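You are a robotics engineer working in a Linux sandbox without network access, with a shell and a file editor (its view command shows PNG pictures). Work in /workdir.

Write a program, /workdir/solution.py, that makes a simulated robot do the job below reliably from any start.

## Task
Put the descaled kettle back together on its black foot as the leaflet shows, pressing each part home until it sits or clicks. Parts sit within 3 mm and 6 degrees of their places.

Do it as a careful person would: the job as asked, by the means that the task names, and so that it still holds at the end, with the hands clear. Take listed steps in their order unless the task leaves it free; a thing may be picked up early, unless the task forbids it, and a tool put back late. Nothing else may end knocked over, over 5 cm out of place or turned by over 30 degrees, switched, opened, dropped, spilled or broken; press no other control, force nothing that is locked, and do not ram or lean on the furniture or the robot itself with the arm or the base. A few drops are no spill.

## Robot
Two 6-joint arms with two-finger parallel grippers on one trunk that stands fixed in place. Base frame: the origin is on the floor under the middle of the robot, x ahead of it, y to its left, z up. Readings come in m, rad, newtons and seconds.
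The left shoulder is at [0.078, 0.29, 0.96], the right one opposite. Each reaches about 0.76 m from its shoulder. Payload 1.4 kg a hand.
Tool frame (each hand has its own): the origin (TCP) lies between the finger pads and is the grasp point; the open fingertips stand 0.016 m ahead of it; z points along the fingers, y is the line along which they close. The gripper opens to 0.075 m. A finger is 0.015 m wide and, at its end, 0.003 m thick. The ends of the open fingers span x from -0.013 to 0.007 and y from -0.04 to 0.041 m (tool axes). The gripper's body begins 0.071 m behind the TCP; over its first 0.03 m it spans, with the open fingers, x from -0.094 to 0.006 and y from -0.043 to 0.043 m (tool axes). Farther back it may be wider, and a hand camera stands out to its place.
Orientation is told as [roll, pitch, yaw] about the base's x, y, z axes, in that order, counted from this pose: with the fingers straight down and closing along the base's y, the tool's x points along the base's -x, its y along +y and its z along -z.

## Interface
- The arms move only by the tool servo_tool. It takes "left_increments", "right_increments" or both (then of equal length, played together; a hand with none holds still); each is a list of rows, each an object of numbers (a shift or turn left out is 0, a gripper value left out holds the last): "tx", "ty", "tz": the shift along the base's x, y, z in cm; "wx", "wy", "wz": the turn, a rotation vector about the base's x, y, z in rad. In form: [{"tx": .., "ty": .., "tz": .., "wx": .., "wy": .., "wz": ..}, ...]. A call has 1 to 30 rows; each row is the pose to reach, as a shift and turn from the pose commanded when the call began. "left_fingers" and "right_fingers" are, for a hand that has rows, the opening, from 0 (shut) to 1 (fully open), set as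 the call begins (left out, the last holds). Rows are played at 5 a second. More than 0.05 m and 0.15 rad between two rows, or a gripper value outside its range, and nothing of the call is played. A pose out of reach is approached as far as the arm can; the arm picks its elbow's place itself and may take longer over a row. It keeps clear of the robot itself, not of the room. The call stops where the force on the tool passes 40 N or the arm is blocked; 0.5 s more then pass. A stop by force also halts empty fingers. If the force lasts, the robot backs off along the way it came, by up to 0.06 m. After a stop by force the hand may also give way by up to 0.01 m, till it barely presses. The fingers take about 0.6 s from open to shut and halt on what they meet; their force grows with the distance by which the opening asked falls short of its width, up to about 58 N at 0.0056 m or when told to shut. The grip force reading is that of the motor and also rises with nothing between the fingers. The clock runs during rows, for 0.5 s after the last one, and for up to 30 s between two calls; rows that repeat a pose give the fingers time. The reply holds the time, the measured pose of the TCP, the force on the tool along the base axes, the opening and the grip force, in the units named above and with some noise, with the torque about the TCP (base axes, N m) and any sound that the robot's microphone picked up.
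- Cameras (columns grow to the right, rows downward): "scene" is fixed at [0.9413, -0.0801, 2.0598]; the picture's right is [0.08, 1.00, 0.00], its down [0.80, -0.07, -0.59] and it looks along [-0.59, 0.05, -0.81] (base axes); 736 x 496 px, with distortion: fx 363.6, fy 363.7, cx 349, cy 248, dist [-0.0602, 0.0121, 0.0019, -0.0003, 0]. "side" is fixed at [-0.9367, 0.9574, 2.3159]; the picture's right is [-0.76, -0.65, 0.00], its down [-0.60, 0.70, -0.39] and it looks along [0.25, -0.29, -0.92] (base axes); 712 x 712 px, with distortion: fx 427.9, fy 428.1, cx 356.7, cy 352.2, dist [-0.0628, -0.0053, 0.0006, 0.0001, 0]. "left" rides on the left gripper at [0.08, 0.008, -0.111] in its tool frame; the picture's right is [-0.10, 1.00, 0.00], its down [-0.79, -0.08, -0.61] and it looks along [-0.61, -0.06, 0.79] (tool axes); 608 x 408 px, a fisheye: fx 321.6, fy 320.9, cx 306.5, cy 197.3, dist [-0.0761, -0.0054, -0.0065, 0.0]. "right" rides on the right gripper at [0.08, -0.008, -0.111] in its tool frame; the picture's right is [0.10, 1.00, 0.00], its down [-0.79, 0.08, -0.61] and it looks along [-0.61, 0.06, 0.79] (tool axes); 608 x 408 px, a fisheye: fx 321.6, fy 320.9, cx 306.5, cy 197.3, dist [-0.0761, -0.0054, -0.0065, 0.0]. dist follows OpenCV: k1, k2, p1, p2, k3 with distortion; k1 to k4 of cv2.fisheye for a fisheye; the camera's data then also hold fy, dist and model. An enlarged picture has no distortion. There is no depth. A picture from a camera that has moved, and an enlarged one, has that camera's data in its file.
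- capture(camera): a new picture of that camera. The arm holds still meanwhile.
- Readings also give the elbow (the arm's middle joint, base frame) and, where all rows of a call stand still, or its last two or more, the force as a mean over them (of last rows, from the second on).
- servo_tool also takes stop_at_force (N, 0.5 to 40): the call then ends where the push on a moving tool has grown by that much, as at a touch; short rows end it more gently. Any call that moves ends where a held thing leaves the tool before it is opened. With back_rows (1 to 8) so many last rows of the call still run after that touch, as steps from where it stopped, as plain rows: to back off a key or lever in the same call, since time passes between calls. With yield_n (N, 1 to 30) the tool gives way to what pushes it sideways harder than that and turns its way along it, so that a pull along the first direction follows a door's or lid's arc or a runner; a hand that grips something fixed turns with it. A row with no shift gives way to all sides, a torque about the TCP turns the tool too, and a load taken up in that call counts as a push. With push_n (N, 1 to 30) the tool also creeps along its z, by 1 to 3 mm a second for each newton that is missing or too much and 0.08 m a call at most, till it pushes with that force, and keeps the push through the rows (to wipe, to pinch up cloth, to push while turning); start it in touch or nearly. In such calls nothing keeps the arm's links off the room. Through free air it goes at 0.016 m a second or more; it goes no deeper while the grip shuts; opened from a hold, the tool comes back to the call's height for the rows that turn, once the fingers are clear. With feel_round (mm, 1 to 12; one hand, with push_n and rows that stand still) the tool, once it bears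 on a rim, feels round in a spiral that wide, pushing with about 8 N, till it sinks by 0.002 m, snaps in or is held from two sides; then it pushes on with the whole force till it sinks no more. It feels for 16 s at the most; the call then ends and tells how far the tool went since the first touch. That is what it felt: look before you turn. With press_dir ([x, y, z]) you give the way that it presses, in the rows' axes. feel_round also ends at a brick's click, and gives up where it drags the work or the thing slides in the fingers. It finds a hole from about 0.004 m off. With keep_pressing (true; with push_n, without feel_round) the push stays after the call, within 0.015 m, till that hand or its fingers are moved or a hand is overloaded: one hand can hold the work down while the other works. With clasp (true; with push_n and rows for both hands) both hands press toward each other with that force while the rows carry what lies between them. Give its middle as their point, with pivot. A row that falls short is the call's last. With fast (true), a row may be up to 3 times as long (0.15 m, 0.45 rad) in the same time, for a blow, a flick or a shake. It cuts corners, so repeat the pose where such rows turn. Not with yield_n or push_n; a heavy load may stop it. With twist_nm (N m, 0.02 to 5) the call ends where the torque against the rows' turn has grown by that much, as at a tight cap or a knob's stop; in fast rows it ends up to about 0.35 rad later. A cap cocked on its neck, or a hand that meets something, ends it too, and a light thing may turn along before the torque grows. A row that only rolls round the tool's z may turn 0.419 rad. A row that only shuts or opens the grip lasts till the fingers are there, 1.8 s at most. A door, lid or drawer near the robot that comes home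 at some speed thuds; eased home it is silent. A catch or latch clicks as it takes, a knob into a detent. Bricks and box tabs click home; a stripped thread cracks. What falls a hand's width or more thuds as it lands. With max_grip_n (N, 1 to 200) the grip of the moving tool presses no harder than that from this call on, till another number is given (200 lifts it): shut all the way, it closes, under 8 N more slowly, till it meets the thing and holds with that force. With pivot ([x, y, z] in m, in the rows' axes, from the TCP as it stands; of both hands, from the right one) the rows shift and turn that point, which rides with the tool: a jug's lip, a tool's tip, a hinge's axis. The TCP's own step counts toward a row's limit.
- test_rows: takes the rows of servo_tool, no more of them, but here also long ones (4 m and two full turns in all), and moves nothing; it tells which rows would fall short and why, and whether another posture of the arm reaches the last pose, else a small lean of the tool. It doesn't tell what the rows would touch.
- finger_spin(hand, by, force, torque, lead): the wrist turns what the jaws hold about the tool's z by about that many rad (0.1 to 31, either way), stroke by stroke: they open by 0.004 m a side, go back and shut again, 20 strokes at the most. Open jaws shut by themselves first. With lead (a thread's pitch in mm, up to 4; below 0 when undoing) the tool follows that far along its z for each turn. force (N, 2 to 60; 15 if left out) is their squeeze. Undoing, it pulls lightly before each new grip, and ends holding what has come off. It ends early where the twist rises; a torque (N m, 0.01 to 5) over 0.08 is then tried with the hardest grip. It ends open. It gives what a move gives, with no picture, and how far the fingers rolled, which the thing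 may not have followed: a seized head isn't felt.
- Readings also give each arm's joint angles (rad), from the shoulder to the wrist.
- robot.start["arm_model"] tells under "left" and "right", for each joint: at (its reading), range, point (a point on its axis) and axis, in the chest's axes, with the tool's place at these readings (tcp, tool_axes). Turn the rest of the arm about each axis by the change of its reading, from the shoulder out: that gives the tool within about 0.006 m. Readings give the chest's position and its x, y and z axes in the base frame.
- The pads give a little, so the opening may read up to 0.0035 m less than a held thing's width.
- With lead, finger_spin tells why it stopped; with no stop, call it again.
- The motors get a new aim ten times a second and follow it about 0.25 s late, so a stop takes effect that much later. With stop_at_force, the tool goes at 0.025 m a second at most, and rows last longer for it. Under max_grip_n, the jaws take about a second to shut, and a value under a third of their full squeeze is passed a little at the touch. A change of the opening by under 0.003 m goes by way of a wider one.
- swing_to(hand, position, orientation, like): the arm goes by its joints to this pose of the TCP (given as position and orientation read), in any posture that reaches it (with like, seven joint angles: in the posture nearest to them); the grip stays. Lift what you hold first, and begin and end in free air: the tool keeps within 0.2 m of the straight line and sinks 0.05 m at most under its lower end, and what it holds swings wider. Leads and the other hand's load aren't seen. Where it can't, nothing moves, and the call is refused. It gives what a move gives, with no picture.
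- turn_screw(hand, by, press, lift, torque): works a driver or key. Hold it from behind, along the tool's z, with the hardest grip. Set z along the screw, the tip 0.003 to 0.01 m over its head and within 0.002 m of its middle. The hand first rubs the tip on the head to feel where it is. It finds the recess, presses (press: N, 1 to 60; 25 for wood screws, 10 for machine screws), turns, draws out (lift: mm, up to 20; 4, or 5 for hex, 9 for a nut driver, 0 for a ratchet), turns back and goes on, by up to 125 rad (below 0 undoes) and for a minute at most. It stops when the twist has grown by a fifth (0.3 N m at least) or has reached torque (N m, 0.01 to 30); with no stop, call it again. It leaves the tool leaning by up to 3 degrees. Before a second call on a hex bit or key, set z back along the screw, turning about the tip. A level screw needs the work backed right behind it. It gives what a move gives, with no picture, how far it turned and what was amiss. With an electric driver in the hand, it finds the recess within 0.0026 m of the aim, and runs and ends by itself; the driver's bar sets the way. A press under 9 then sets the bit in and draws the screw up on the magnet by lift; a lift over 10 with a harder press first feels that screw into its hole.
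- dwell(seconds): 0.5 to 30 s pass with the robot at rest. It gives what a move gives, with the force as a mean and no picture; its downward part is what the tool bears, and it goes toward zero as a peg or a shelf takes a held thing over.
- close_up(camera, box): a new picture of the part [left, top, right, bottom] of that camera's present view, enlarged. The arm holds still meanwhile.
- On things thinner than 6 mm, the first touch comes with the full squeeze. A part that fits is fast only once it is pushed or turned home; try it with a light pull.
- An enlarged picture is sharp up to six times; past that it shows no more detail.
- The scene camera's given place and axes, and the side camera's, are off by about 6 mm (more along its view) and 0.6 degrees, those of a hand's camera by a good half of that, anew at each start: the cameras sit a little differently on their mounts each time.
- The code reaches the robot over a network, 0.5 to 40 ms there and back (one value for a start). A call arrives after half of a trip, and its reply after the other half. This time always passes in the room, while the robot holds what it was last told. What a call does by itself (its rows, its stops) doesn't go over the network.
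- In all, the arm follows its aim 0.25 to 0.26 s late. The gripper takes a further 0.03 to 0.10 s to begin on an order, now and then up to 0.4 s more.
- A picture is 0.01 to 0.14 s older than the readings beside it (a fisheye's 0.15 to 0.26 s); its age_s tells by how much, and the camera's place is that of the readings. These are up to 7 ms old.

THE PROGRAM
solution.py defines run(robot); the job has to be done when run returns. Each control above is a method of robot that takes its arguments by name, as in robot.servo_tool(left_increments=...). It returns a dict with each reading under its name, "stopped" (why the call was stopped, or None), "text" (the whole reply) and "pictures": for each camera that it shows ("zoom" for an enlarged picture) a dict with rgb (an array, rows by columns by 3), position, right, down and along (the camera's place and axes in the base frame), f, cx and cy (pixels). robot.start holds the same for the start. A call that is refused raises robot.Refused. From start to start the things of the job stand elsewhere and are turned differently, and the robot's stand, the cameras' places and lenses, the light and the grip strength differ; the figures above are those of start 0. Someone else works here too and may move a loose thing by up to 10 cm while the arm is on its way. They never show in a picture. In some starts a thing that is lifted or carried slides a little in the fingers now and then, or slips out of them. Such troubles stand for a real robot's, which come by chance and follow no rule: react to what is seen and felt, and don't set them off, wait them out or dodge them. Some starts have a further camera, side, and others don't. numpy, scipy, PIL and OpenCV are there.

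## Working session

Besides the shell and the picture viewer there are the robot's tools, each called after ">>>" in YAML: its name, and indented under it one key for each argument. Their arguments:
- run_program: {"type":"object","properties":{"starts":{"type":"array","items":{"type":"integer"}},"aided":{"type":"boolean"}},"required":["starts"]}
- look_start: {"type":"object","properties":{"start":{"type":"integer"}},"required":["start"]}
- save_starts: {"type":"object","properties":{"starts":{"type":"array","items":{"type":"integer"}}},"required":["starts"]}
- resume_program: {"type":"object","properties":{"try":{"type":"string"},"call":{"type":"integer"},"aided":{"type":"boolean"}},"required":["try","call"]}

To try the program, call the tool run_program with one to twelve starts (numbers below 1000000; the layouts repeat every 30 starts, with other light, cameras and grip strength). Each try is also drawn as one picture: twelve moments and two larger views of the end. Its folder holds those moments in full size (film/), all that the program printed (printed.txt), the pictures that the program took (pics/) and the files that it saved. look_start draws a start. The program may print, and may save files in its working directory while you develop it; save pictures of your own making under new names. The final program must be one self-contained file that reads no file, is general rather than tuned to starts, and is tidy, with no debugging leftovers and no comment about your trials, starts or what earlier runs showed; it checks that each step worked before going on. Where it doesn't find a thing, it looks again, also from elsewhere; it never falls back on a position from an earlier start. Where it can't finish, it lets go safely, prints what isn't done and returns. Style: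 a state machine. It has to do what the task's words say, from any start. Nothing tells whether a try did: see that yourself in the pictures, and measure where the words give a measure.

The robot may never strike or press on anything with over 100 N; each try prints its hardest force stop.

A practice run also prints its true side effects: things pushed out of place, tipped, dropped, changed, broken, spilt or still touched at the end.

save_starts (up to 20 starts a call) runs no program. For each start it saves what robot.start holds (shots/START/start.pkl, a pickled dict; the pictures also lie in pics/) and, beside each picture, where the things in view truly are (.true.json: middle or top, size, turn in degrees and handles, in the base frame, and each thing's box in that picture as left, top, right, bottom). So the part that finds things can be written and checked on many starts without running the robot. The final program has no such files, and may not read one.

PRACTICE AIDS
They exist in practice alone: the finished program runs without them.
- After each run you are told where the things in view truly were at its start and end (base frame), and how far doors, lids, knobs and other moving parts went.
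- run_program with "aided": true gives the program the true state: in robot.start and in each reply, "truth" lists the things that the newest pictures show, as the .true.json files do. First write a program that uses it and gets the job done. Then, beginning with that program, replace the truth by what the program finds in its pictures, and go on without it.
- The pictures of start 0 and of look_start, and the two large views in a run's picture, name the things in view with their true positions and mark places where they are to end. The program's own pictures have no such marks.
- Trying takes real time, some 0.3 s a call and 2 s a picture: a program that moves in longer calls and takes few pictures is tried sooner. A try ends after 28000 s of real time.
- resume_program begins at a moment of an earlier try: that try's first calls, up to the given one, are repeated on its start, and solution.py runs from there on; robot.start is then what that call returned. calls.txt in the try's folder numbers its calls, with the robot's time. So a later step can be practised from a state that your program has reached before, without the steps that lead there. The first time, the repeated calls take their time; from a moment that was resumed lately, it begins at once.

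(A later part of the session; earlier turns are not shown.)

>>> run_program:
  starts: [50,51,52,53,54,55,56,57,58,59]

```text
start 50: the program ran to its end; ended at 1776 s after 897 calls; force stops 0; side effects: none; picture: runs/040_start50/film.png
truly, at the start (base frame, m): kettle foot middle [0.415, -0.006, 0.765], turned -41.0 degrees; control block middle [0.327, -0.453, 0.755], turned -161.0 degrees; heating plate middle [0.386, 0.185, 0.761], turned -65.0 degrees; seal ring middle [0.304, 0.421, 0.755], turned -137.0 degrees; limescale filter middle [0.326, -0.352, 0.752], turned -30.0 degrees; steam pipe middle [0.448, -0.232, 0.783], turned -88.0 degrees; water gauge middle [0.43, -0.293, 0.796], turned -88.0 degrees; thermostat middle [0.27, -0.114, 0.749], turned 3.0 degrees; thermostat middle [0.479, -0.134, 0.749], turned -21.0 degrees; steel jug middle [0.579, 0.254, 0.81], turned 6.0 degrees; kettle handle middle [0.507, -0.374, 0.761], turned 70.0 degrees; switch block middle [0.242, -0.368, 0.752], turned -38.0 degrees; pilot lens middle [0.438, -0.379, 0.757], turned 51.0 degrees; rocker cap middle [0.271, 0.114, 0.748], turned 148.0 degrees; dished lid middle [0.476, -0.489, 0.761], turned 104.0 degrees; lid knob middle [0.437, -0.188, 0.756], turned -87.0 degrees
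truly, at the end (base frame, m): kettle foot middle [0.39, -0.002, 0.765], turned 68.0 degrees; control block middle [0.381, -0.022, 0.759], turned -112.0 degrees; heating plate middle [0.383, -0.022, 0.79], turned -112.0 degrees; seal ring middle [0.381, -0.023, 0.789], turned 23.0 degrees; limescale filter middle [0.368, -0.055, 0.864], turned 68.0 degrees; steam pipe middle [0.397, 0.013, 0.856], turned 23.0 degrees; water gauge middle [0.446, -0.048, 0.843], turned -113.0 degrees; thermostat middle [0.394, -0.028, 0.767], turned -134.0 degrees; thermostat middle [0.369, -0.017, 0.767], turned -178.0 degrees; steel jug middle [0.401, -0.004, 0.84], turned 68.0 degrees; kettle handle middle [0.413, 0.055, 0.841], turned 68.0 degrees; switch block middle [0.414, 0.057, 0.902], turned 65.0 degrees; pilot lens middle [0.408, 0.045, 0.914], turned 73.0 degrees; rocker cap middle [0.418, 0.065, 0.913], turned -114.0 degrees; dished lid middle [0.382, -0.022, 0.909], turned -156.0 degrees; lid knob middle [0.382, -0.022, 0.921], turned -143.0 degrees
Setback: the switch block has slid in the fingers.
The kettle is together.

start 51: the program ran to its end; ended at 1745 s after 890 calls; force stops 0; side effects: none; picture: runs/040_start51/film.png
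truly, at the start (base frame, m): kettle foot middle [0.424, 0.095, 0.765], turned -25.0 degrees; control block middle [0.417, -0.307, 0.755], turned -96.0 degrees; heating plate middle [0.376, 0.301, 0.761], turned 27.0 degrees; seal ring middle [0.4, 0.512, 0.757], turned -71.0 degrees; limescale filter middle [0.281, 0.081, 0.744], turned 81.0 degrees; steam pipe middle [0.488, -0.115, 0.783], turned -90.0 degrees; water gauge middle [0.468, -0.175, 0.796], turned -90.0 degrees; thermostat middle [0.422, -0.423, 0.749], turned 95.0 degrees; thermostat middle [0.33, -0.405, 0.749], turned 82.0 degrees; steel jug middle [0.611, 0.304, 0.812], turned 160.0 degrees; kettle handle middle [0.663, -0.085, 0.753], turned -148.0 degrees; switch block middle [0.307, -0.072, 0.75], turned -16.0 degrees; pilot lens middle [0.362, -0.358, 0.749], turned -67.0 degrees; rocker cap middle [0.521, -0.357, 0.748], turned -34.0 degrees; dished lid middle [0.548, -0.27, 0.763], turned -90.0 degrees; lid knob middle [0.435, -0.031, 0.75], turned 75.0 degrees
truly, at the end (base frame, m): kettle foot middle [0.383, 0.02, 0.765], turned 71.0 degrees; control block middle [0.376, -0.001, 0.759], turned -109.0 degrees; heating plate middle [0.376, 0.0, 0.79], turned -9.0 degrees; seal ring middle [0.377, -0.001, 0.789], turned -134.0 degrees; limescale filter middle [0.364, -0.034, 0.864], turned 71.0 degrees; steam pipe middle [0.388, 0.036, 0.856], turned -19.0 degrees; water gauge middle [0.442, -0.023, 0.843], turned -109.0 degrees; thermostat middle [0.363, 0.004, 0.767], turned 158.0 degrees; thermostat middle [0.389, -0.005, 0.767], turned -13.0 degrees; steel jug middle [0.394, 0.018, 0.84], turned 71.0 degrees; kettle handle middle [0.403, 0.078, 0.841], turned 71.0 degrees;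 switch block middle [0.403, 0.08, 0.902], turned 72.0 degrees; pilot lens middle [0.399, 0.068, 0.914], turned 85.0 degrees; rocker cap middle [0.406, 0.089, 0.913], turned 72.0 degrees; dished lid middle [0.376, 0.0, 0.91], turned -57.0 degrees; lid knob middle [0.376, 0.0, 0.922], turned 115.0 degrees
Setback: the handle is not where it was thought to be.
The kettle is together.

start 52: the program ran to its end; ended at 3955 s after 2043 calls; force stops 0; side effects: none; picture: runs/040_start52/film.png
truly, at the start (base frame, m): kettle foot middle [0.536, 0.118, 0.765], turned -33.0 degrees; control block middle [0.362, -0.345, 0.755], turned 151.0 degrees; heating plate middle [0.357, 0.314, 0.761], turned -6.0 degrees; seal ring middle [0.399, 0.451, 0.757], turned 155.0 degrees; limescale filter middle [0.393, -0.084, 0.747], turned 31.0 degrees; steam pipe middle [0.488, -0.115, 0.783], turned -90.0 degrees; water gauge middle [0.468, -0.175, 0.796], turned -90.0 degrees; thermostat middle [0.342, -0.167, 0.757], turned -21.0 degrees; thermostat middle [0.274, -0.192, 0.749], turned 106.0 degrees; steel jug middle [0.591, 0.387, 0.81], turned 77.0 degrees; kettle handle middle [0.48, -0.058, 0.758], turned 157.0 degrees; switch block middle [0.375, 0.008, 0.75], turned -25.0 degrees; pilot lens middle [0.363, 0.157, 0.749], turned -21.0 degrees; rocker cap middle [0.263, -0.077, 0.748], turned -66.0 degrees; dished lid middle [0.56, -0.303, 0.763], turned -144.0 degrees; lid knob middle [0.275, -0.297, 0.75], turned -164.0 degrees
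truly, at the end (base frame, m): kettle foot middle [0.394, 0.014, 0.765], turned 69.0 degrees; control block middle [0.386, -0.006, 0.759], turned 70.0 degrees; heating plate middle [0.387, -0.007, 0.79], turned -84.0 degrees; seal ring middle [0.386, -0.006, 0.789], turned 88.0 degrees; limescale filter middle [0.374, -0.039, 0.864], turned 69.0 degrees; steam pipe middle [0.4, 0.029, 0.856], turned -50.0 degrees; water gauge middle [0.452, -0.031, 0.843], turned -124.0 degrees; thermostat middle [0.399, -0.011, 0.767], turned -161.0 degrees; thermostat middle [0.373, -0.001, 0.767], turned 15.0 degrees; steel jug middle [0.405, 0.012, 0.84], turned 69.0 degrees; kettle handle middle [0.416, 0.071, 0.841], turned 67.0 degrees; switch block middle [0.417, 0.073, 0.902], turned 67.0 degrees; pilot lens middle [0.363, 0.157, 0.749], turned -21.0 degrees; rocker cap middle [0.425, 0.076, 0.921], turned 68.0 degrees; dished lid middle [0.56, -0.303, 0.763], turned -144.0 degrees; lid knob middle [0.275, -0.297, 0.75], turned -164.0 degrees
Setback: the rocker cap is not where it was thought to be.
Setback: the rocker cap does not go home.
Setback: the rocker cap does not go home.
Setback: the rocker cap is not in its seat.
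Setback: the rocker cap does not go home.
Setback: the rocker cap is not in its seat.
Setback: the rocker cap is not in its seat.
Setback: the rocker cap does not go home.
Setback: the rocker cap is not in its seat.
Setback: the rocker cap is not in its seat.
Setback: the rocker cap is not in its seat.
Setback: the rocker cap is not in its seat.
Setback: the rocker cap does not go home.
Setback: the rocker cap is not in its seat.
Not done: rocker cap, pilot lens, lid, knob.

start 53: the program ran to its end; ended at 1984 s after 1053 calls; force stops 0; side effects: none; picture: runs/040_start53/film.png
truly, at the start (base frame, m): kettle foot middle [0.614, 0.003, 0.765], turned 90.0 degrees; control block middle [0.41, -0.464, 0.753], turned 51.0 degrees; heating plate middle [0.772, 0.145, 0.753], turned -62.0 degrees; seal ring middle [0.394, 0.368, 0.757], turned -162.0 degrees; limescale filter middle [0.641, -0.495, 0.744], turned -126.0 degrees; steam pipe middle [0.536, -0.213, 0.783], turned -81.0 degrees; water gauge middle [0.518, -0.275, 0.796], turned -91.0 degrees; thermostat middle [0.413, -0.155, 0.749], turned 38.0 degrees; thermostat middle [0.325, -0.15, 0.749], turned -153.0 degrees; steel jug middle [0.594, 0.397, 0.81], turned -53.0 degrees; kettle handle middle [0.521, -0.239, 0.759], turned -155.0 degrees; switch block middle [0.366, -0.07, 0.75], turned 1.0 degrees; pilot lens middle [0.444, -0.389, 0.757], turned 159.0 degrees; rocker cap middle [0.38, 0.127, 0.748], turned -61.0 degrees; dished lid middle [0.598, -0.37, 0.763], turned -90.0 degrees; lid knob middle [0.432, -0.011, 0.75], turned -44.0 degrees
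truly, at the end (base frame, m): kettle foot middle [0.392, 0.001, 0.765], turned 66.0 degrees; control block middle [0.383, -0.018, 0.759], turned 66.0 degrees; heating plate middle [0.384, -0.018, 0.79], turned -54.0 degrees; seal ring middle [0.383, -0.019, 0.789], turned 164.0 degrees; water gauge middle [0.447, -0.046, 0.843], turned -85.0 degrees; steel jug middle [0.403, -0.001, 0.84], turned 67.0 degrees; kettle handle middle [0.416, 0.058, 0.841], turned 66.0 degrees; switch block middle [0.417, 0.06, 0.902], turned 67.0 degrees; pilot lens middle [0.412, 0.048, 0.914], turned -163.0 degrees; rocker cap middle [0.42, 0.068, 0.913], turned -113.0 degrees; dished lid middle [0.383, -0.018, 0.91], turned -24.0 degrees; lid knob middle [0.383, -0.018, 0.922], turned -94.0 degrees
Setback: the limescale filter is not where it was thought to be.
Setback: the water gauge has slid in the fingers.
Setback: the handle has slid in the fingers.
The kettle is together.

start 54: the program ran to its end; ended at 1817 s after 923 calls; force stops 0; side effects: none; picture: runs/040_start54/film.png
truly, at the start (base frame, m): kettle foot middle [0.463, 0.076, 0.765], turned 150.0 degrees; control block middle [0.403, -0.465, 0.747], turned 124.0 degrees; heating plate middle [0.395, 0.349, 0.761], turned -90.0 degrees; seal ring middle [0.4, 0.479, 0.757], turned 15.0 degrees; limescale filter middle [0.443, -0.117, 0.749], turned -77.0 degrees; steam pipe middle [0.538, -0.165, 0.783], turned -90.0 degrees; water gauge middle [0.518, -0.225, 0.796], turned -90.0 degrees; thermostat middle [0.552, -0.133, 0.757], turned 108.0 degrees; thermostat middle [0.428, -0.06, 0.749], turned -170.0 degrees; steel jug middle [0.688, 0.443, 0.808], turned 48.0 degrees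; kettle handle middle [0.706, 0.093, 0.753], turned 35.0 degrees; switch block middle [0.608, 0.157, 0.75], turned 142.0 degrees; pilot lens middle [0.556, -0.455, 0.749], turned 55.0 degrees; rocker cap middle [0.515, -0.473, 0.748], turned 69.0 degrees; dished lid middle [0.598, -0.32, 0.763], turned -90.0 degrees; lid knob middle [0.346, -0.217, 0.756], turned 99.0 degrees
truly, at the end (base frame, m): kettle foot middle [0.4, 0.014, 0.765], turned 67.0 degrees; heating plate middle [0.391, -0.006, 0.79], turned 23.0 degrees; seal ring middle [0.392, -0.006, 0.789], turned -72.0 degrees; limescale filter middle [0.379, -0.039, 0.864], turned 68.0 degrees; water gauge middle [0.456, -0.033, 0.843], turned -83.0 degrees; steel jug middle [0.411, 0.012, 0.84], turned 68.0 degrees; kettle handle middle [0.423, 0.071, 0.841], turned 69.0 degrees; switch block middle [0.424, 0.073, 0.902], turned 69.0 degrees; pilot lens middle [0.419, 0.061, 0.914], turned 152.0 degrees; rocker cap middle [0.427, 0.081, 0.913], turned -112.0 degrees; dished lid middle [0.392, -0.006, 0.91], turned -52.0 degrees; lid knob middle [0.392, -0.006, 0.922], turned 33.0 degrees
The kettle is together.

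start 55: the program ran to its end; ended at 1479 s after 707 calls; force stops 0; side effects: none; picture: runs/040_start55/film.png
truly, at the start (base frame, m): kettle foot middle [0.46, 0.047, 0.765], turned -163.0 degrees; control block middle [0.316, -0.553, 0.747], turned 139.0 degrees; heating plate middle [0.266, 0.153, 0.761], turned 31.0 degrees; seal ring middle [0.303, 0.383, 0.757], turned 127.0 degrees; limescale filter middle [0.402, -0.119, 0.744], turned -145.0 degrees; steam pipe middle [0.438, -0.215, 0.783], turned -90.0 degrees; water gauge middle [0.418, -0.275, 0.796], turned -90.0 degrees; thermostat middle [0.399, -0.489, 0.749], turned -167.0 degrees; thermostat middle [0.417, -0.07, 0.749], turned -52.0 degrees; steel jug middle [0.573, 0.305, 0.811], turned -106.0 degrees; kettle handle middle [0.566, -0.189, 0.759], turned -123.0 degrees; switch block middle [0.281, -0.274, 0.758], turned -157.0 degrees; pilot lens middle [0.314, 0.036, 0.749], turned 154.0 degrees; rocker cap middle [0.31, -0.039, 0.748], turned -63.0 degrees; dished lid middle [0.498, -0.37, 0.763], turned -90.0 degrees; lid knob middle [0.253, -0.021, 0.75], turned -131.0 degrees
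truly, at the end (base frame, m): kettle foot middle [0.408, 0.007, 0.765], turned 68.0 degrees; control block middle [0.4, -0.013, 0.759], turned -112.0 degrees; heating plate middle [0.401, -0.013, 0.79], turned 131.0 degrees; seal ring middle [0.401, -0.014, 0.789], turned -38.0 degrees; limescale filter middle [0.387, -0.046, 0.864], turned 68.0 degrees; steam pipe middle [0.414, 0.022, 0.856], turned -51.0 degrees; water gauge middle [0.465, -0.039, 0.843], turned -113.0 degrees; steel jug middle [0.419, 0.005, 0.84], turned 68.0 degrees; kettle handle middle [0.567, -0.189, 0.759], turned -125.0 degrees; switch block middle [0.281, -0.274, 0.758], turned -157.0 degrees; rocker cap middle [0.31, -0.039, 0.748], turned -63.0 degrees; dished lid middle [0.498, -0.37, 0.763], turned -90.0 degrees; lid knob middle [0.253, -0.021, 0.75], turned -131.0 degrees; teakettle parts board middle [0.413, -0.315, 0.762], turned -90.0 degrees; teakettle parts board middle [0.413, 0.285, 0.744], turned -90.0 degrees
Setback: the control block lies otherwise than was thought.
Setback: the handle is nowhere to be seen.
Setback: the handle is nowhere to be seen.
Setback: the handle is nowhere to be seen.
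Not done: handle, switch block, rocker cap, pilot lens, lid, knob.

start 56: the program ran to its end; ended at 1917 s after 892 calls; force stops 0; side effects: none; picture: runs/040_start56/film.png
truly, at the start (base frame, m): kettle foot middle [0.352, 0.025, 0.765], turned -115.0 degrees; control block middle [0.271, -0.542, 0.747], turned -165.0 degrees; heating plate middle [0.487, 0.387, 0.761], turned 116.0 degrees; seal ring middle [0.333, 0.427, 0.757], turned -73.0 degrees; limescale filter middle [0.231, -0.452, 0.744], turned 87.0 degrees; steam pipe middle [0.438, -0.215, 0.783], turned -90.0 degrees; water gauge middle [0.418, -0.275, 0.796], turned -90.0 degrees; thermostat middle [0.425, -0.112, 0.749], turned 55.0 degrees; thermostat middle [0.217, -0.287, 0.749], turned 78.0 degrees; steel jug middle [0.609, 0.197, 0.808], turned 155.0 degrees; kettle handle middle [0.625, -0.217, 0.764], turned -175.0 degrees; switch block middle [0.379, -0.395, 0.758], turned 59.0 degrees; pilot lens middle [0.278, -0.111, 0.749], turned -31.0 degrees; rocker cap middle [0.513, -0.281, 0.756], turned -177.0 degrees; dished lid middle [0.513, -0.417, 0.763], turned -40.0 degrees; lid knob middle [0.309, -0.188, 0.758], turned -178.0 degrees
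truly, at the end (base frame, m): kettle foot middle [0.39, -0.002, 0.765], turned 67.0 degrees; control block middle [0.382, -0.022, 0.759], turned -113.0 degrees; heating plate middle [0.381, -0.021, 0.79], turned 62.0 degrees; seal ring middle [0.382, -0.021, 0.789], turned 176.0 degrees; limescale filter middle [0.369, -0.054, 0.864], turned 67.0 degrees; steam pipe middle [0.397, 0.014, 0.856], turned 22.0 degrees; water gauge middle [0.446, -0.048, 0.843], turned -113.0 degrees; thermostat middle [0.369, -0.016, 0.767], turned 78.0 degrees; steel jug middle [0.401, -0.004, 0.84], turned 67.0 degrees; kettle handle middle [0.414, 0.055, 0.841], turned 67.0 degrees; switch block middle [0.414, 0.057, 0.902], turned 68.0 degrees; pilot lens middle [0.41, 0.045, 0.914], turned -76.0 degrees; rocker cap middle [0.418, 0.066, 0.913], turned -111.0 degrees; dished lid middle [0.382, -0.021, 0.91], turned 6.0 degrees; lid knob middle [0.382, -0.021, 0.922], turned 79.0 degrees; teakettle parts board middle [0.412, -0.314, 0.762], turned -90.0 degrees
Setback: the handle lies otherwise than was thought.
Setback: the handle lies otherwise than was thought.
Setback: the handle is not where it was thought to be.
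The kettle is together.

start 57: the program ran to its end; ended at 1973 s after 957 calls; force stops 0; side effects: none; picture: runs/040_start57/film.png
truly, at the start (base frame, m): kettle foot middle [0.346, 0.082, 0.765], turned -90.0 degrees; control block middle [0.355, -0.422, 0.752], turned -2.0 degrees; heating plate middle [0.523, 0.072, 0.753], turned -156.0 degrees; seal ring middle [0.363, 0.468, 0.756], turned 59.0 degrees; limescale filter middle [0.242, 0.126, 0.744], turned -141.0 degrees; steam pipe middle [0.438, -0.165, 0.783], turned -90.0 degrees; water gauge middle [0.418, -0.225, 0.796], turned -90.0 degrees; thermostat middle [0.407, -0.443, 0.749], turned 144.0 degrees; thermostat middle [0.282, -0.055, 0.749], turned -28.0 degrees; steel jug middle [0.581, 0.424, 0.81], turned 69.0 degrees; kettle handle middle [0.416, -0.106, 0.758], turned 133.0 degrees; switch block middle [0.529, -0.1, 0.75], turned 119.0 degrees; pilot lens middle [0.474, -0.127, 0.749], turned 21.0 degrees; rocker cap middle [0.236, -0.194, 0.751], turned -152.0 degrees; dished lid middle [0.498, -0.32, 0.763], turned -90.0 degrees; lid knob middle [0.505, -0.224, 0.758], turned 127.0 degrees
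truly, at the end (base frame, m): kettle foot middle [0.385, -0.004, 0.765], turned 68.0 degrees; control block middle [0.377, -0.024, 0.759], turned 68.0 degrees; heating plate middle [0.377, -0.023, 0.79], turned -176.0 degrees; seal ring middle [0.377, -0.023, 0.789], turned -1.0 degrees; limescale filter middle [0.363, -0.056, 0.864], turned 68.0 degrees; steam pipe middle [0.392, 0.012, 0.856], turned -81.0 degrees; water gauge middle [0.442, -0.05, 0.843], turned -128.0 degrees; thermostat middle [0.364, -0.018, 0.767], turned 13.0 degrees; thermostat middle [0.39, -0.029, 0.767], turned 166.0 degrees; steel jug middle [0.396, -0.006, 0.84], turned 68.0 degrees; kettle handle middle [0.409, 0.054, 0.841], turned 67.0 degrees; switch block middle [0.41, 0.055, 0.902], turned 68.0 degrees; pilot lens middle [0.405, 0.043, 0.914], turned 1.0 degrees; rocker cap middle [0.413, 0.064, 0.913], turned -113.0 degrees; dished lid middle [0.377, -0.023, 0.91], turned -65.0 degrees; lid knob middle [0.377, -0.023, 0.922], turned 103.0 degrees
Setback: the rocker cap lies otherwise than was thought.
Setback: the rocker cap has slid in the fingers.
Setback: the rocker cap has slid in the fingers.
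Setback: the rocker cap has slid in the fingers.
The kettle is together.

start 58: the program ran to its end; ended at 1667 s after 829 calls; force stops 0; side effects: none; picture: runs/040_start58/film.png
truly, at the start (base frame, m): kettle foot middle [0.443, -0.015, 0.765], turned -90.0 degrees; control block middle [0.372, -0.135, 0.747], turned 106.0 degrees; heating plate middle [0.374, 0.135, 0.759], turned 82.0 degrees; seal ring middle [0.301, 0.35, 0.757], turned -114.0 degrees; limescale filter middle [0.325, 0.001, 0.744], turned 43.0 degrees; steam pipe middle [0.438, -0.215, 0.783], turned -90.0 degrees; water gauge middle [0.418, -0.275, 0.796], turned -90.0 degrees; thermostat middle [0.336, -0.318, 0.757], turned -171.0 degrees; thermostat middle [0.39, -0.379, 0.757], turned 135.0 degrees; steel jug middle [0.496, 0.35, 0.81], turned -1.0 degrees; kettle handle middle [0.593, -0.019, 0.753], turned 154.0 degrees; switch block middle [0.287, -0.131, 0.75], turned 72.0 degrees; pilot lens middle [0.414, -0.495, 0.749], turned -14.0 degrees; rocker cap middle [0.53, -0.278, 0.756], turned 35.0 degrees; dished lid middle [0.529, -0.407, 0.763], turned 2.0 degrees; lid knob middle [0.341, -0.486, 0.75], turned 140.0 degrees
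truly, at the end (base frame, m): kettle foot middle [0.392, -0.01, 0.765], turned 65.0 degrees; control block middle [0.383, -0.029, 0.759], turned 65.0 degrees; heating plate middle [0.383, -0.029, 0.79], turned -110.0 degrees; seal ring middle [0.383, -0.029, 0.789], turned -63.0 degrees; limescale filter middle [0.369, -0.062, 0.864], turned 66.0 degrees; steam pipe middle [0.399, 0.006, 0.856], turned 20.0 degrees; water gauge middle [0.447, -0.058, 0.843], turned -130.0 degrees; steel jug middle [0.403, -0.012, 0.84], turned 66.0 degrees; kettle handle middle [0.417, 0.047, 0.841], turned 65.0 degrees; switch block middle [0.418, 0.049, 0.902], turned 66.0 degrees; pilot lens middle [0.413, 0.037, 0.914], turned 32.0 degrees; rocker cap middle [0.422, 0.057, 0.913], turned 67.0 degrees; dished lid middle [0.383, -0.029, 0.91], turned 50.0 degrees; lid knob middle [0.383, -0.029, 0.922], turned 37.0 degrees; teakettle parts board middle [0.412, -0.316, 0.762], turned -90.0 degrees; teakettle parts board middle [0.413, 0.285, 0.744], turned -90.0 degrees
Setback: the control block lies otherwise than was thought.
Setback: the rocker cap has slid in the fingers.
Setback: the lid is not where it was thought to be.
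The kettle is together.

start 59: the program ran to its end; ended at 1605 s after 802 calls; force stops 0; side effects: none; picture: runs/040_start59/film.png
truly, at the start (base frame, m): kettle foot middle [0.347, -0.061, 0.765], turned 156.0 degrees; control block middle [0.278, -0.462, 0.753], turned 167.0 degrees; heating plate middle [0.31, 0.179, 0.761], turned -84.0 degrees; seal ring middle [0.345, 0.401, 0.757], turned -80.0 degrees; limescale filter middle [0.318, -0.256, 0.752], turned -92.0 degrees; steam pipe middle [0.438, -0.215, 0.783], turned -90.0 degrees; water gauge middle [0.418, -0.275, 0.796], turned -90.0 degrees; thermostat middle [0.328, -0.434, 0.757], turned 176.0 degrees; thermostat middle [0.232, 0.064, 0.749], turned 173.0 degrees; steel jug middle [0.568, 0.191, 0.809], turned 99.0 degrees; kettle handle middle [0.582, 0.005, 0.753], turned -99.0 degrees; switch block middle [0.39, -0.46, 0.75], turned -107.0 degrees; pilot lens middle [0.468, -0.226, 0.757], turned 43.0 degrees; rocker cap middle [0.246, -0.166, 0.748], turned 109.0 degrees; dished lid middle [0.498, -0.37, 0.763], turned -90.0 degrees; lid knob middle [0.479, -0.497, 0.75], turned -34.0 degrees
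truly, at the end (base frame, m): kettle foot middle [0.384, 0.003, 0.765], turned 70.0 degrees; control block middle [0.377, -0.017, 0.759], turned -110.0 degrees; heating plate middle [0.377, -0.017, 0.79], turned -125.0 degrees; seal ring middle [0.376, -0.017, 0.789], turned -178.0 degrees; limescale filter middle [0.365, -0.051, 0.864], turned 71.0 degrees; water gauge middle [0.442, -0.04, 0.843], turned -109.0 degrees; steel jug middle [0.395, 0.002, 0.84], turned 71.0 degrees; kettle handle middle [0.404, 0.061, 0.841], turned 71.0 degrees; switch block middle [0.405, 0.063, 0.902], turned 71.0 degrees; pilot lens middle [0.4, 0.051, 0.914], turned 97.0 degrees; rocker cap middle [0.408, 0.072, 0.913], turned -108.0 degrees; dished lid middle [0.377, -0.017, 0.91], turned -55.0 degrees; lid knob middle [0.377, -0.017, 0.922], turned -7.0 degrees; teakettle parts board middle [0.413, -0.315, 0.762], turned -90.0 degrees; teakettle parts board middle [0.417, 0.302, 0.744], turned -89.0 degrees
The kettle is together.
```

```bash
cd /workdir; for r in runs/040_start* runs/036* runs/035*; do echo $r $(stat -c %y $r/printed.txt | cut -c12-16) $(wc -l < $r/calls.txt) $(ls $r/pics/*.png | wc -l); done; for n in $(ls runs | cut -c1-3 | sort -u); do echo -n "$n:n$(ls -d runs/${n}_* | wc -l),end$(stat -c %y runs/${n}_*/printed.txt | cut -c12-16 | sort | tail -1),max$(wc -l runs/${n}_*/calls.txt | grep -v total | awk '{print $1}' | sort -n | tail -1) "; done; echo; ls runs/040_start55/pics | grep png | tail -12 | tr '\n' ' '; ls -la runs/040_start55 | head -12
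```

```text
runs/040_start50 18:48 897 330
runs/040_start51 18:46 890 342
runs/040_start52 19:43 2043 580
runs/040_start53 18:52 1053 398
runs/040_start54 18:47 923 330
runs/040_start55 18:40 707 259
runs/040_start56 18:48 892 332
runs/040_start57 18:51 957 357
runs/040_start58 18:44 829 323
runs/040_start59 18:44 802 303
runs/036_start96 15:50 960 27
runs/035_start94 15:11 907 21
002:n1,end21:12,max6 003:n1,end21:14,max15 004:n3,end21:20,max98 005:n1,end21:26,max86 006:n1,end21:33,max57 007:n2,end21:44,max243 008:n1,end21:53,max169 009:n10,end22:10,max56 010:n1,end22:31,max131 011:n1,end22:38,max111 012:n1,end22:46,max198 013:n1,end22:52,max275 014:n1,end22:58,max255 015:n1,end23:08,max217 016:n1,end23:17,max343 017:n1,end23:34,max512 018:n1,end00:21,max549 019:n2,end01:16,max859 020:n10,end01:55,max466 021:n10,end02:18,max60 022:n1,end02:28,max135 023:n10,end03:43,max1179 024:n10,end04:29,max490 025:n10,end05:51,max643 026:n10,end07:21,max1154 027:n11,end07:35,max55 028:n11,end08:58,max1359 029:n11,end10:33,max1229 030:n1,end10:36,max8 031:n1,end10:38,max25 032:n11,end11:59,max1541 033:n10,end13:03,max1141 034:n11,end14:17,max1212 035:n1,end15:11,max907 036:n1,end15:50,max960 037:n10,end17:01,max1339 039:n7,end17:42,max244 040:n10,end19:43,max2043 
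723_left.png 726_left.png 730_left.png 733_left.png 736_left.png 740_right.png 743_right.png 746_right.png 749_right.png 754_right.png 757_right.png 760_right.png total 1508
drwxr-xr-x   4 agent agent    4096 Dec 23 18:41 .
drwxr-xr-x 190 agent agent    4096 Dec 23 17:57 ..
-rw-r--r--   1 agent agent   15735 Jan  1  1970 calls.txt
drwxr-xr-x   2 agent agent    4096 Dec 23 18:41 film
-rw-r--r--   1 agent agent 1302293 Jan  1  1970 film.png
drwxr-xr-x   2 agent agent   20480 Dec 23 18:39 pics
-rw-r--r--   1 agent agent     256 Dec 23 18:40 printed.txt
-rw-r--r--   1 agent agent  187205 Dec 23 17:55 solution.py
```

```bash
cd /workdir && cat src/i_survey.py; cat rp.py | head -40; (timeout 400 python3 rp.py 040:55 > /tmp/r55.txt 2>&1 &) ; (timeout 400 python3 rp.py 040:52 > /tmp/r52.txt 2>&1 &)
```

```text
# ------------------------------------------------------------------ survey

def stitch(tiles):
    """One picture's data from enlarged tiles of the same camera."""
    focal = min(tile["f"] for tile in tiles)
    lenses = [Lens(tile) for tile in tiles]
    low = np.min([-lens.centre * focal / lens.focal for lens in lenses], axis=0)
    size = np.max([(lens.size - lens.centre) * focal / lens.focal - low for lens in lenses], axis=0).astype(int)
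    rgb = np.zeros((size[1], size[0], 3), np.uint8)
    for tile, lens in zip(tiles, lenses):
        warp = np.column_stack([np.diag(focal / lens.focal), -lens.centre * focal / lens.focal - low])
        cv2.warpAffine(np.ascontiguousarray(tile["rgb"], np.uint8), warp, rgb.shape[1::-1], rgb, cv2.INTER_LINEAR,
                       cv2.BORDER_TRANSPARENT)
    return {"rgb": rgb, "f": focal, "cx": -low[0], "cy": -low[1]}


def still(picture, bodies):
    """Pin a picture to its camera's present pose, with the bodies that now may be in its way."""
    camera = Frame(picture.frame.T)
    picture.frame, picture.shade = camera, 0.0
    picture.blinds = [Frame(inv(camera.T) @ body.T, camera, shape=body.shape) for body in bodies]
    return picture


class Calibration:
    """Pictures from one hand, and the errors of the arm and of the camera's mount that they reveal."""

    SLOP = doubt(0.6, 0.08)

    def __init__(self, arm):
        self.arm, self.mount = arm, arm.camera.local
        self.prior = linalg.block_diag(np.diag(Arm.DOUBTS ** 2), arm.camera.covariance)
        self.values, self.covariance = np.zeros(len(self.prior)), self.prior
        self.views = []

    def camera(self, joints, values):
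        return self.arm.pose_with(joints, values[:-6]) @ nudged(self.mount, values[-6:])

    def expect(self, joints):
        """The camera's pose by the present values, and how it changes with them."""
        T = self.camera(joints, self.values)
        steps = np.eye(len(self.values)) * 1e-4
        return T, np.array([offset(T, self.camera(joints, self.values + step)) for step in steps]).T / 1e-4

    def add(self, picture, joints, bodies):
        """Find where a picture was taken from, going by bodies whose places are known."""
        T, A = self.expect(joints)
        camera = picture.frame
        camera.local, camera.covariance = T, A @ self.covariance @ A.T + doubt(3, 0.5)
        sizes = np.sqrt(np.diag(camera.covariance))
        bodies, edges, guesses = [body for body in bodies if picture.faces(body)], EdgeMap(picture, 1), []
        outline = outline_of(picture, bodies, bodies, 6) if bodies else [()]
        if len(outline[0]) < 60:
            return False
        for roll in np.arange(-round(sizes[5] / 0.009), round(sizes[5] / 0.009) + 1) * 0.025:
            camera.local = nudged(T, np.r_[0, 0, 0, 0, 0, roll])
            shift, worth = edges.slide(*outline, 3 * picture.lens.focal[0] * math.hypot(sizes[3:5].max(), sizes[:2].max() / 0.25))
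            middle = picture.pixels(outline[0]).mean(0)
            guesses.append((worth, turned(camera.T, swing(picture.rays(middle + shift), picture.rays(middle)), picture.eye)))
        camera.local = max(guesses, key=lambda guess: guess[0])[1]
        matches, _ = fit([picture], bodies, bodies, [camera], (9, 6, 4, 2.5), [T], 8)
        if score(matches) < 0.28:
            return False
        gain = self.covariance @ A.T @ np.linalg.inv(camera.covariance)
        self.values, self.covariance = self.values + gain @ offset(T, camera.T), self.covariance - gain @ A @ self.covariance
        self.views.append((picture, joints))
        return True

    def linearise(self):
        """The cameras' poses and their joint covariance as known before any picture."""
        poses, slopes = zip(*[self.expect(joints) for _, joints in self.views])
        A = np.vstack(slopes)
        covariance = A @ self.prior @ A.T + np.kron(np.eye(len(poses)), self.SLOP)
        return poses, A, covariance

    def conclude(self):
        """Hand the errors that explain the cameras' fitted poses to the arm."""
        for _ in range(2):
            poses, A, covariance = self.linearise()
            seen = np.concatenate([offset(T, picture.frame.T) for T, (picture, _) in zip(poses, self.views)])
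            self.values = self.prior @ A.T @ np.linalg.solve(covariance, seen + A @ self.values)
        self.arm.errors, self.arm.camera.local = self.values[:-6], nudged(self.mount, self.values[-6:])
        self.arm.note(self.arm.reply)


class Survey:
    """Finds the boards and the parts, and measures the arms against them."""

    # Tool poses from which a hand's camera sees its half of the table: x, y, z, yaw, pitch, lean.
    TOUR = [(0.27, 0.30, 0.98, 0, 4, 0), (0.34, 0.38, 0.94, -45, 0, -15), (0.46, 0.38, 0.93, -85, 20, 0),
            (0.55, 0.32, 0.93, -108, 32, 0), (0.46, 0.14, 0.93, 85, 18, 0), (0.34, 0.10, 0.93, 45, 0, 15),
            (0.28, 0.14, 0.94, -20, -8, 0)]
    # Large and plainly coloured parts are looked for first, so that they cannot be taken for the others.
    ORDER = "gauge pipe seal jug lid foot plate handle knob cap thermostat lens filter block switch".split()
    SURE, LIKELY = 0.52, 0.42

    def __init__(self, bench):
        self.bench = bench
        self.scene = Frame(given_pose(bench.robot.start["pictures"]["scene"]), None, doubt(6, 0.6))

    def overview(self, detail=1.4):
        """A picture of the whole work zone from the fixed camera, enlarged to so many pixels to the millimetre."""
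        robot = self.bench.robot
        lens = Lens(robot.start["pictures"]["scene"])
        zone = np.array(list(itertools.product(*(np.arange(*span, 0.03) for span in ZONE), (TABLE_TOP, TABLE_TOP + 0.1))))
        pixels = np.clip(lens.pixels(carry(inv(self.scene.T), zone)), 0, lens.size - 1)
        size = lens.size / np.clip(detail / MM * norm(self.scene.T[:3, 3] - zone.mean(0)) / lens.focal[0], 1.2, 6)
        tiles = []
        for cell in np.unique((pixels - pixels.min(0)) // (size - 8), axis=0):
            low = np.clip(pixels.min(0) + cell * (size - 8) - 4, 0, lens.size - 1 - size)
            tiles.append(robot.close_up(camera="scene", box=[int(value) for value in (*low, *(low + size))])["pictures"]["zoom"])
        picture = Picture(stitch(tiles), self.scene, np.ones(3))
        picture.white = table_colour([picture])
        return still(picture, [piece for arm in self.bench.arms for piece in arm.hand])

    def tour(self, arm):
        """Pictures of the table from one hand, each with the joint angles at which it was taken."""
        views = []
        for stop in self.TOUR:
            arm.sweep([arm.posture(*stop)], WIDEST)
            views.append((still(arm.picture(), arm.hand), arm.q - arm.errors[6:]))
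        arm.white = table_colour([picture for picture, _ in views])
        for picture, _ in views:
            picture.white = arm.white
        return views

    @staticmethod
    def measure_mount(arm):
        """Find how the camera sits on the hand, from where it sees the fingers as they open."""
        camera, given = arm.camera, arm.camera.local
        corners = np.array([(x, y, z) for x, z in ((-14, 22), (8, -40)) for y in (-45, 45)]) * MM
        for width in (0.012, 0.04, 0.07):
            arm.set_fingers(width)
            picture = arm.picture(carry(arm.tool.T, corners))
            prior = camera.local
            if prior is given:
                outline = outline_of(picture, arm.fingers, arm.hand, 4)
                shift, _ = EdgeMap(picture, 1).slide(*outline, 11 * MM * picture.scale(arm.tool.T[:3, 3]))
                tips = arm.tool.T[:3, 3]
                seen = picture.eye + picture.rays(picture.pixels(tips) + shift) * norm(tips - picture.eye)
                camera.hang(arm.tool, shifted(camera.T, tips - seen))
            _, covariance = fit([picture], arm.fingers, arm.hand, [camera], (3, 2, 1.2, 0.8), [prior])
            camera.covariance = covariance + doubt(0.15, 0.02)

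    def adjust(self, overview, calibrations, reaches):
        """Fit all cameras and all known bodies at once."""
        bench = self.bench
        pictures, priors, blocks = [overview], [self.scene.T], [self.scene.covariance]
        means = [np.zeros(6)]
        for calibration in calibrations:
            poses, A, covariance = calibration.linearise()
            pictures += [picture for picture, _ in calibration.views]
            priors += poses
            means.append(-A @ calibration.values)
            blocks.append(covariance)
        bodies = bench.fixtures
        for board in bench.boards:
            priors.append(upright(*board.T[:2, 3], TABLE_TOP, heading(board.T)))
            blocks.append(doubt((20, 20, 0.05), (0.02, 0.02, 4)))
        for part in bench.known:
            rest = bench.rest_of(part.kind, part.T, 15)
            priors.append(part.T if rest is None else rest)
            blocks.append(doubt(8, 6) if rest is None else into(rest, doubt(8, (2.5, 2.5, 6))))
        fit(pictures, bodies, bodies, [picture.frame for picture in pictures] + bodies, reaches, priors, 8,
            linalg.block_diag(*blocks), np.concatenate(means + [np.zeros(6 * len(bodies))]))
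        for calibration in calibrations:
            calibration.conclude()
        return pictures

    def search(self, part, scans, count, every_rest):
        """Look for a part in each scan, and try what turns up against all the pictures."""
        bench, pictures, best = self.bench, [scan.picture for scan in scans], (0.0, None)
        holder = HOLDERS.get(part.kind.name)

        def guesses():
            if holder:
                yield bench.rack.T @ upright(*np.array([*holder[:2], BOARD[2]]) * MM)
            for rests, scan in itertools.product([part.kind.usual_rests] + [part.kind.rests] * every_rest, scans):
                yield from [T for _, T in scan.find(part.kind, rests, count)[:2]]

        for T in guesses():
            body = Frame(T, None, doubt(3, 4), part.shape)
            fit(pictures, [body], bench.fixtures, [body], (4, 2.5, 1.5, 1), spacing=3)
            if bench.may_lie(part.kind, body.middle):
                best = max(best, (verdict(pictures, body, bench.fixtures), body.T), key=lambda result: result[0])
            if best[0] > self.SURE:
                break
        return best

    def in_order(self):
        return sorted([part for part in self.bench.parts if not part.known], key=lambda part: self.ORDER.index(part.kind.name))

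    def gather(self, scans, needed, count, every_rest=False):
        for part in self.in_order():
            worth, T = self.search(part, scans, count, every_rest)
            if worth > needed:
                part.hang(None, T)
                part.known = True
                settle_twins([scan.picture for scan in scans], part, self.bench.fixtures)

    def settle_rest(self, part, scans):
        """Try a small part in each way that it can lie, as it looks much alike in several; keep the one borne out best."""
        screens = [body for body in self.bench.fixtures if body is not part]
        scans = [scan for scan in scans if scan.picture.faces(part) and colour_score(scan.picture, part, screens)[1] > 0.6]
        if part.kind.small and scans:
            pictures = [scan.picture for scan in scans]
            sharpest = sorted(scans, key=lambda scan: -scan.picture.scale(part.middle))[:2]
            part.known = False
            finds = [scan.examine(part.kind, part.middle, [rest]) for scan in sharpest for rest in part.kind.rests]
            poses = [part.T] + [T for worth, T in sorted(finds, key=lambda find: -find[0])[:5] if worth > 0]
            bodies = [Frame(T, None, doubt(3, 4), part.shape) for T in poses]
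            for body in bodies[1:]:
                fit(pictures, [body], screens, [body], (4, 2.5, 1.5, 1), spacing=3)
            sunk = np.interp([self.bench.lift_of(part.shape, body.T) for body in bodies], (-7 * MM, -2.5 * MM), (0.2, 0))
            worths = [verdict(pictures, body, screens) + 0.04 * (body is bodies[0]) for body in bodies] - sunk
            part.local, part.known = bodies[np.argmax(worths)].T, True

    def run(self):
        bench = self.bench
        for arm in bench.arms:
            arm.sweep([arm.parked])
        overview = self.overview()
        scan = Scan(bench, overview)
        for board, side in zip(bench.boards, (-1, 1)):
            scan.find_board(board, side)
        self.adjust(overview, [], (5, 3, 2))
        self.gather([Scan(bench, overview)], self.SURE, 6)
        calibrations = []
        for arm in bench.arms:
            views = self.tour(arm)
            self.measure_mount(arm)
            arm.sweep([arm.parked])
            calibration = Calibration(arm)
            for _ in range(2):
                views = [view for view in views if not calibration.add(*view, bench.fixtures)]
            if len(calibration.views) < 3:
                raise Setback(f"the {arm.name} hand's pictures do not agree with the overview")
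            calibrations.append(calibration)
        self.adjust(overview, calibrations, (6, 4, 3))
        pictures = self.adjust(overview, calibrations, (2, 1.5))
        self.scene.local = overview.frame.T
        for part in bench.known:
            part.known = verdict(pictures, part, bench.fixtures) > self.LIKELY
        scans = [Scan(bench, picture) for picture in pictures]
        self.gather(scans, self.SURE, 3)
        self.gather(scans, self.LIKELY, 3, every_rest=True)
        for part in bench.known:
            self.settle_rest(part, scans)
            part.last_sight = part.middle, min(verdict([overview], part, bench.fixtures), 0.5)
exec(open('/workdir/dev.py').read())
from PIL import Image
class Replay:
    class Refused(Exception): pass
    def __init__(s,run):
        st=int(run.split('start')[1]);f=rundir(run)+'/start.pkl'
        s.start=pickle.load(open(f if os.path.exists(f) else f'/workdir/shots/{st}/start.pkl','rb'))
        s.files=sorted(glob.glob(rundir(run)+'/pics/*.png'),key=lambda f:int(f.split('/')[-1].split('_')[0]));s.files=[f for f in s.files if '/000_' not in f];s.i=0
        s.r={k:v for k,v in s.start.items() if k!='pictures'};s.r.update(text='',stopped=None)
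        s.mount={n:inv(pose(Rotation.from_euler('xyz',s.r[n+'_orientation']).as_matrix()@FINGERS_DOWN,s.r[n+'_position']))@given_pose(s.start['pictures'][n]) for n in ('left','right')}
    def data(s,i): return json.load(open(s.files[i][:-3]+'json'))
    def seek(s,n): s.i=[int(f.split('/')[-1].split('_')[0]) for f in s.files].index(n)
    def put(s,n):
        d=s.data(s.i)
        if d['position'][2]<1.35:
            T=given_pose(d)@inv(s.mount[n]);s.r[n+'_position']=T[:3,3];s.r[n+'_orientation']=Rotation.from_matrix(T[:3,:3]@FINGERS_DOWN.T).as_euler('xyz')
        return dict(s.r)
    def servo_tool(s,**k):
        n='left' if 'left_increments' in k else 'right'
        if n+'_fingers' in k: s.r[n+'_gripper_width']=k[n+'_fingers']*.075
        return s.put(n)
    def capture(s,camera,box=None):
        d=s.data(s.i);d['rgb']=np.array(Image.open(s.files[s.i]).convert('RGB'));s.i+=1
        return dict(s.r,pictures={camera:d,'zoom':d})
    close_up=capture
def surveyed(run,cache=True):
    b=Bench(Replay(run));b.P={p.name:p for p in b.parts};f='/tmp/sv_%s.pkl'%run
    if cache and os.path.exists(f): restore(b,pickle.load(open(f,'rb')));return b
    Survey(b).run()
    for a in b.arms: a.q=a.parked;a.flange.local=a.pose_at(a.q)
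    pickle.dump(state_of(b),open(f,'wb'));return b
def things(s):
    o={}
    for f in glob.glob(f'/workdir/shots/{s%30}/pics/*.true.json'):
        for t in json.load(open(f))['things']: o[t['name'],tuple(t['centre'])]=t
    return list(o.values())
if sys.argv[0].endswith('rp.py'):
  for run in sys.argv[1:]:
    run=run.replace(':','_start');t=time.time();b=surveyed(run,False);o=[]
    for x in things(int(run.split('start')[1])):
```

View /workdir/runs/040_start55/film.png

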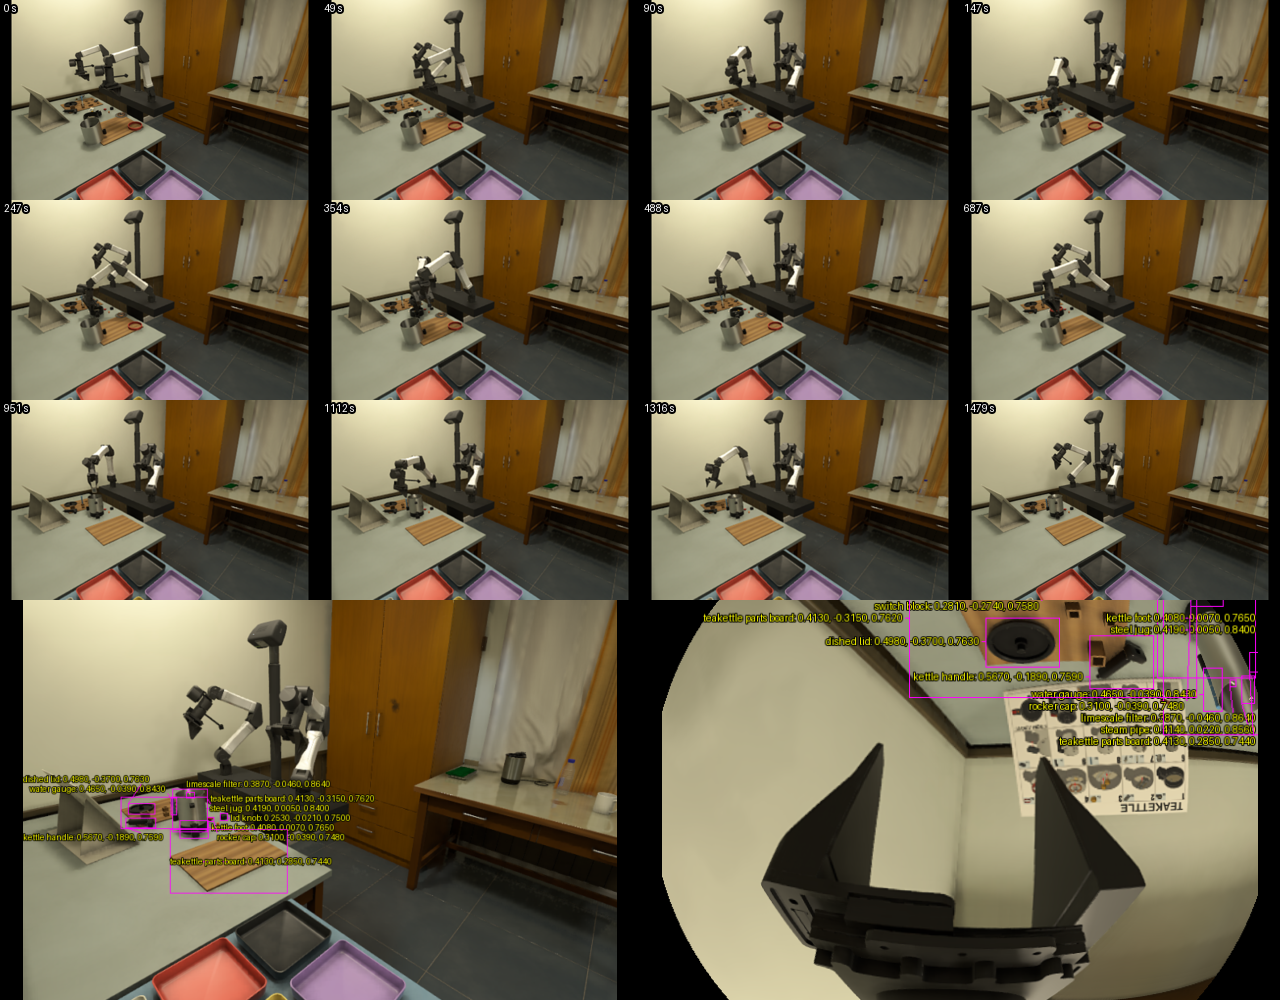

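>>> save_starts:
  starts: [52,55]

```text
shots/52: start.pkl, pics/000_scene.true.json, pics/000_right.true.json, pics/000_left.true.json, pics/000_side.true.json
shots/55: start.pkl, pics/000_scene.true.json, pics/000_right.true.json, pics/000_left.true.json, pics/000_side.true.json
```

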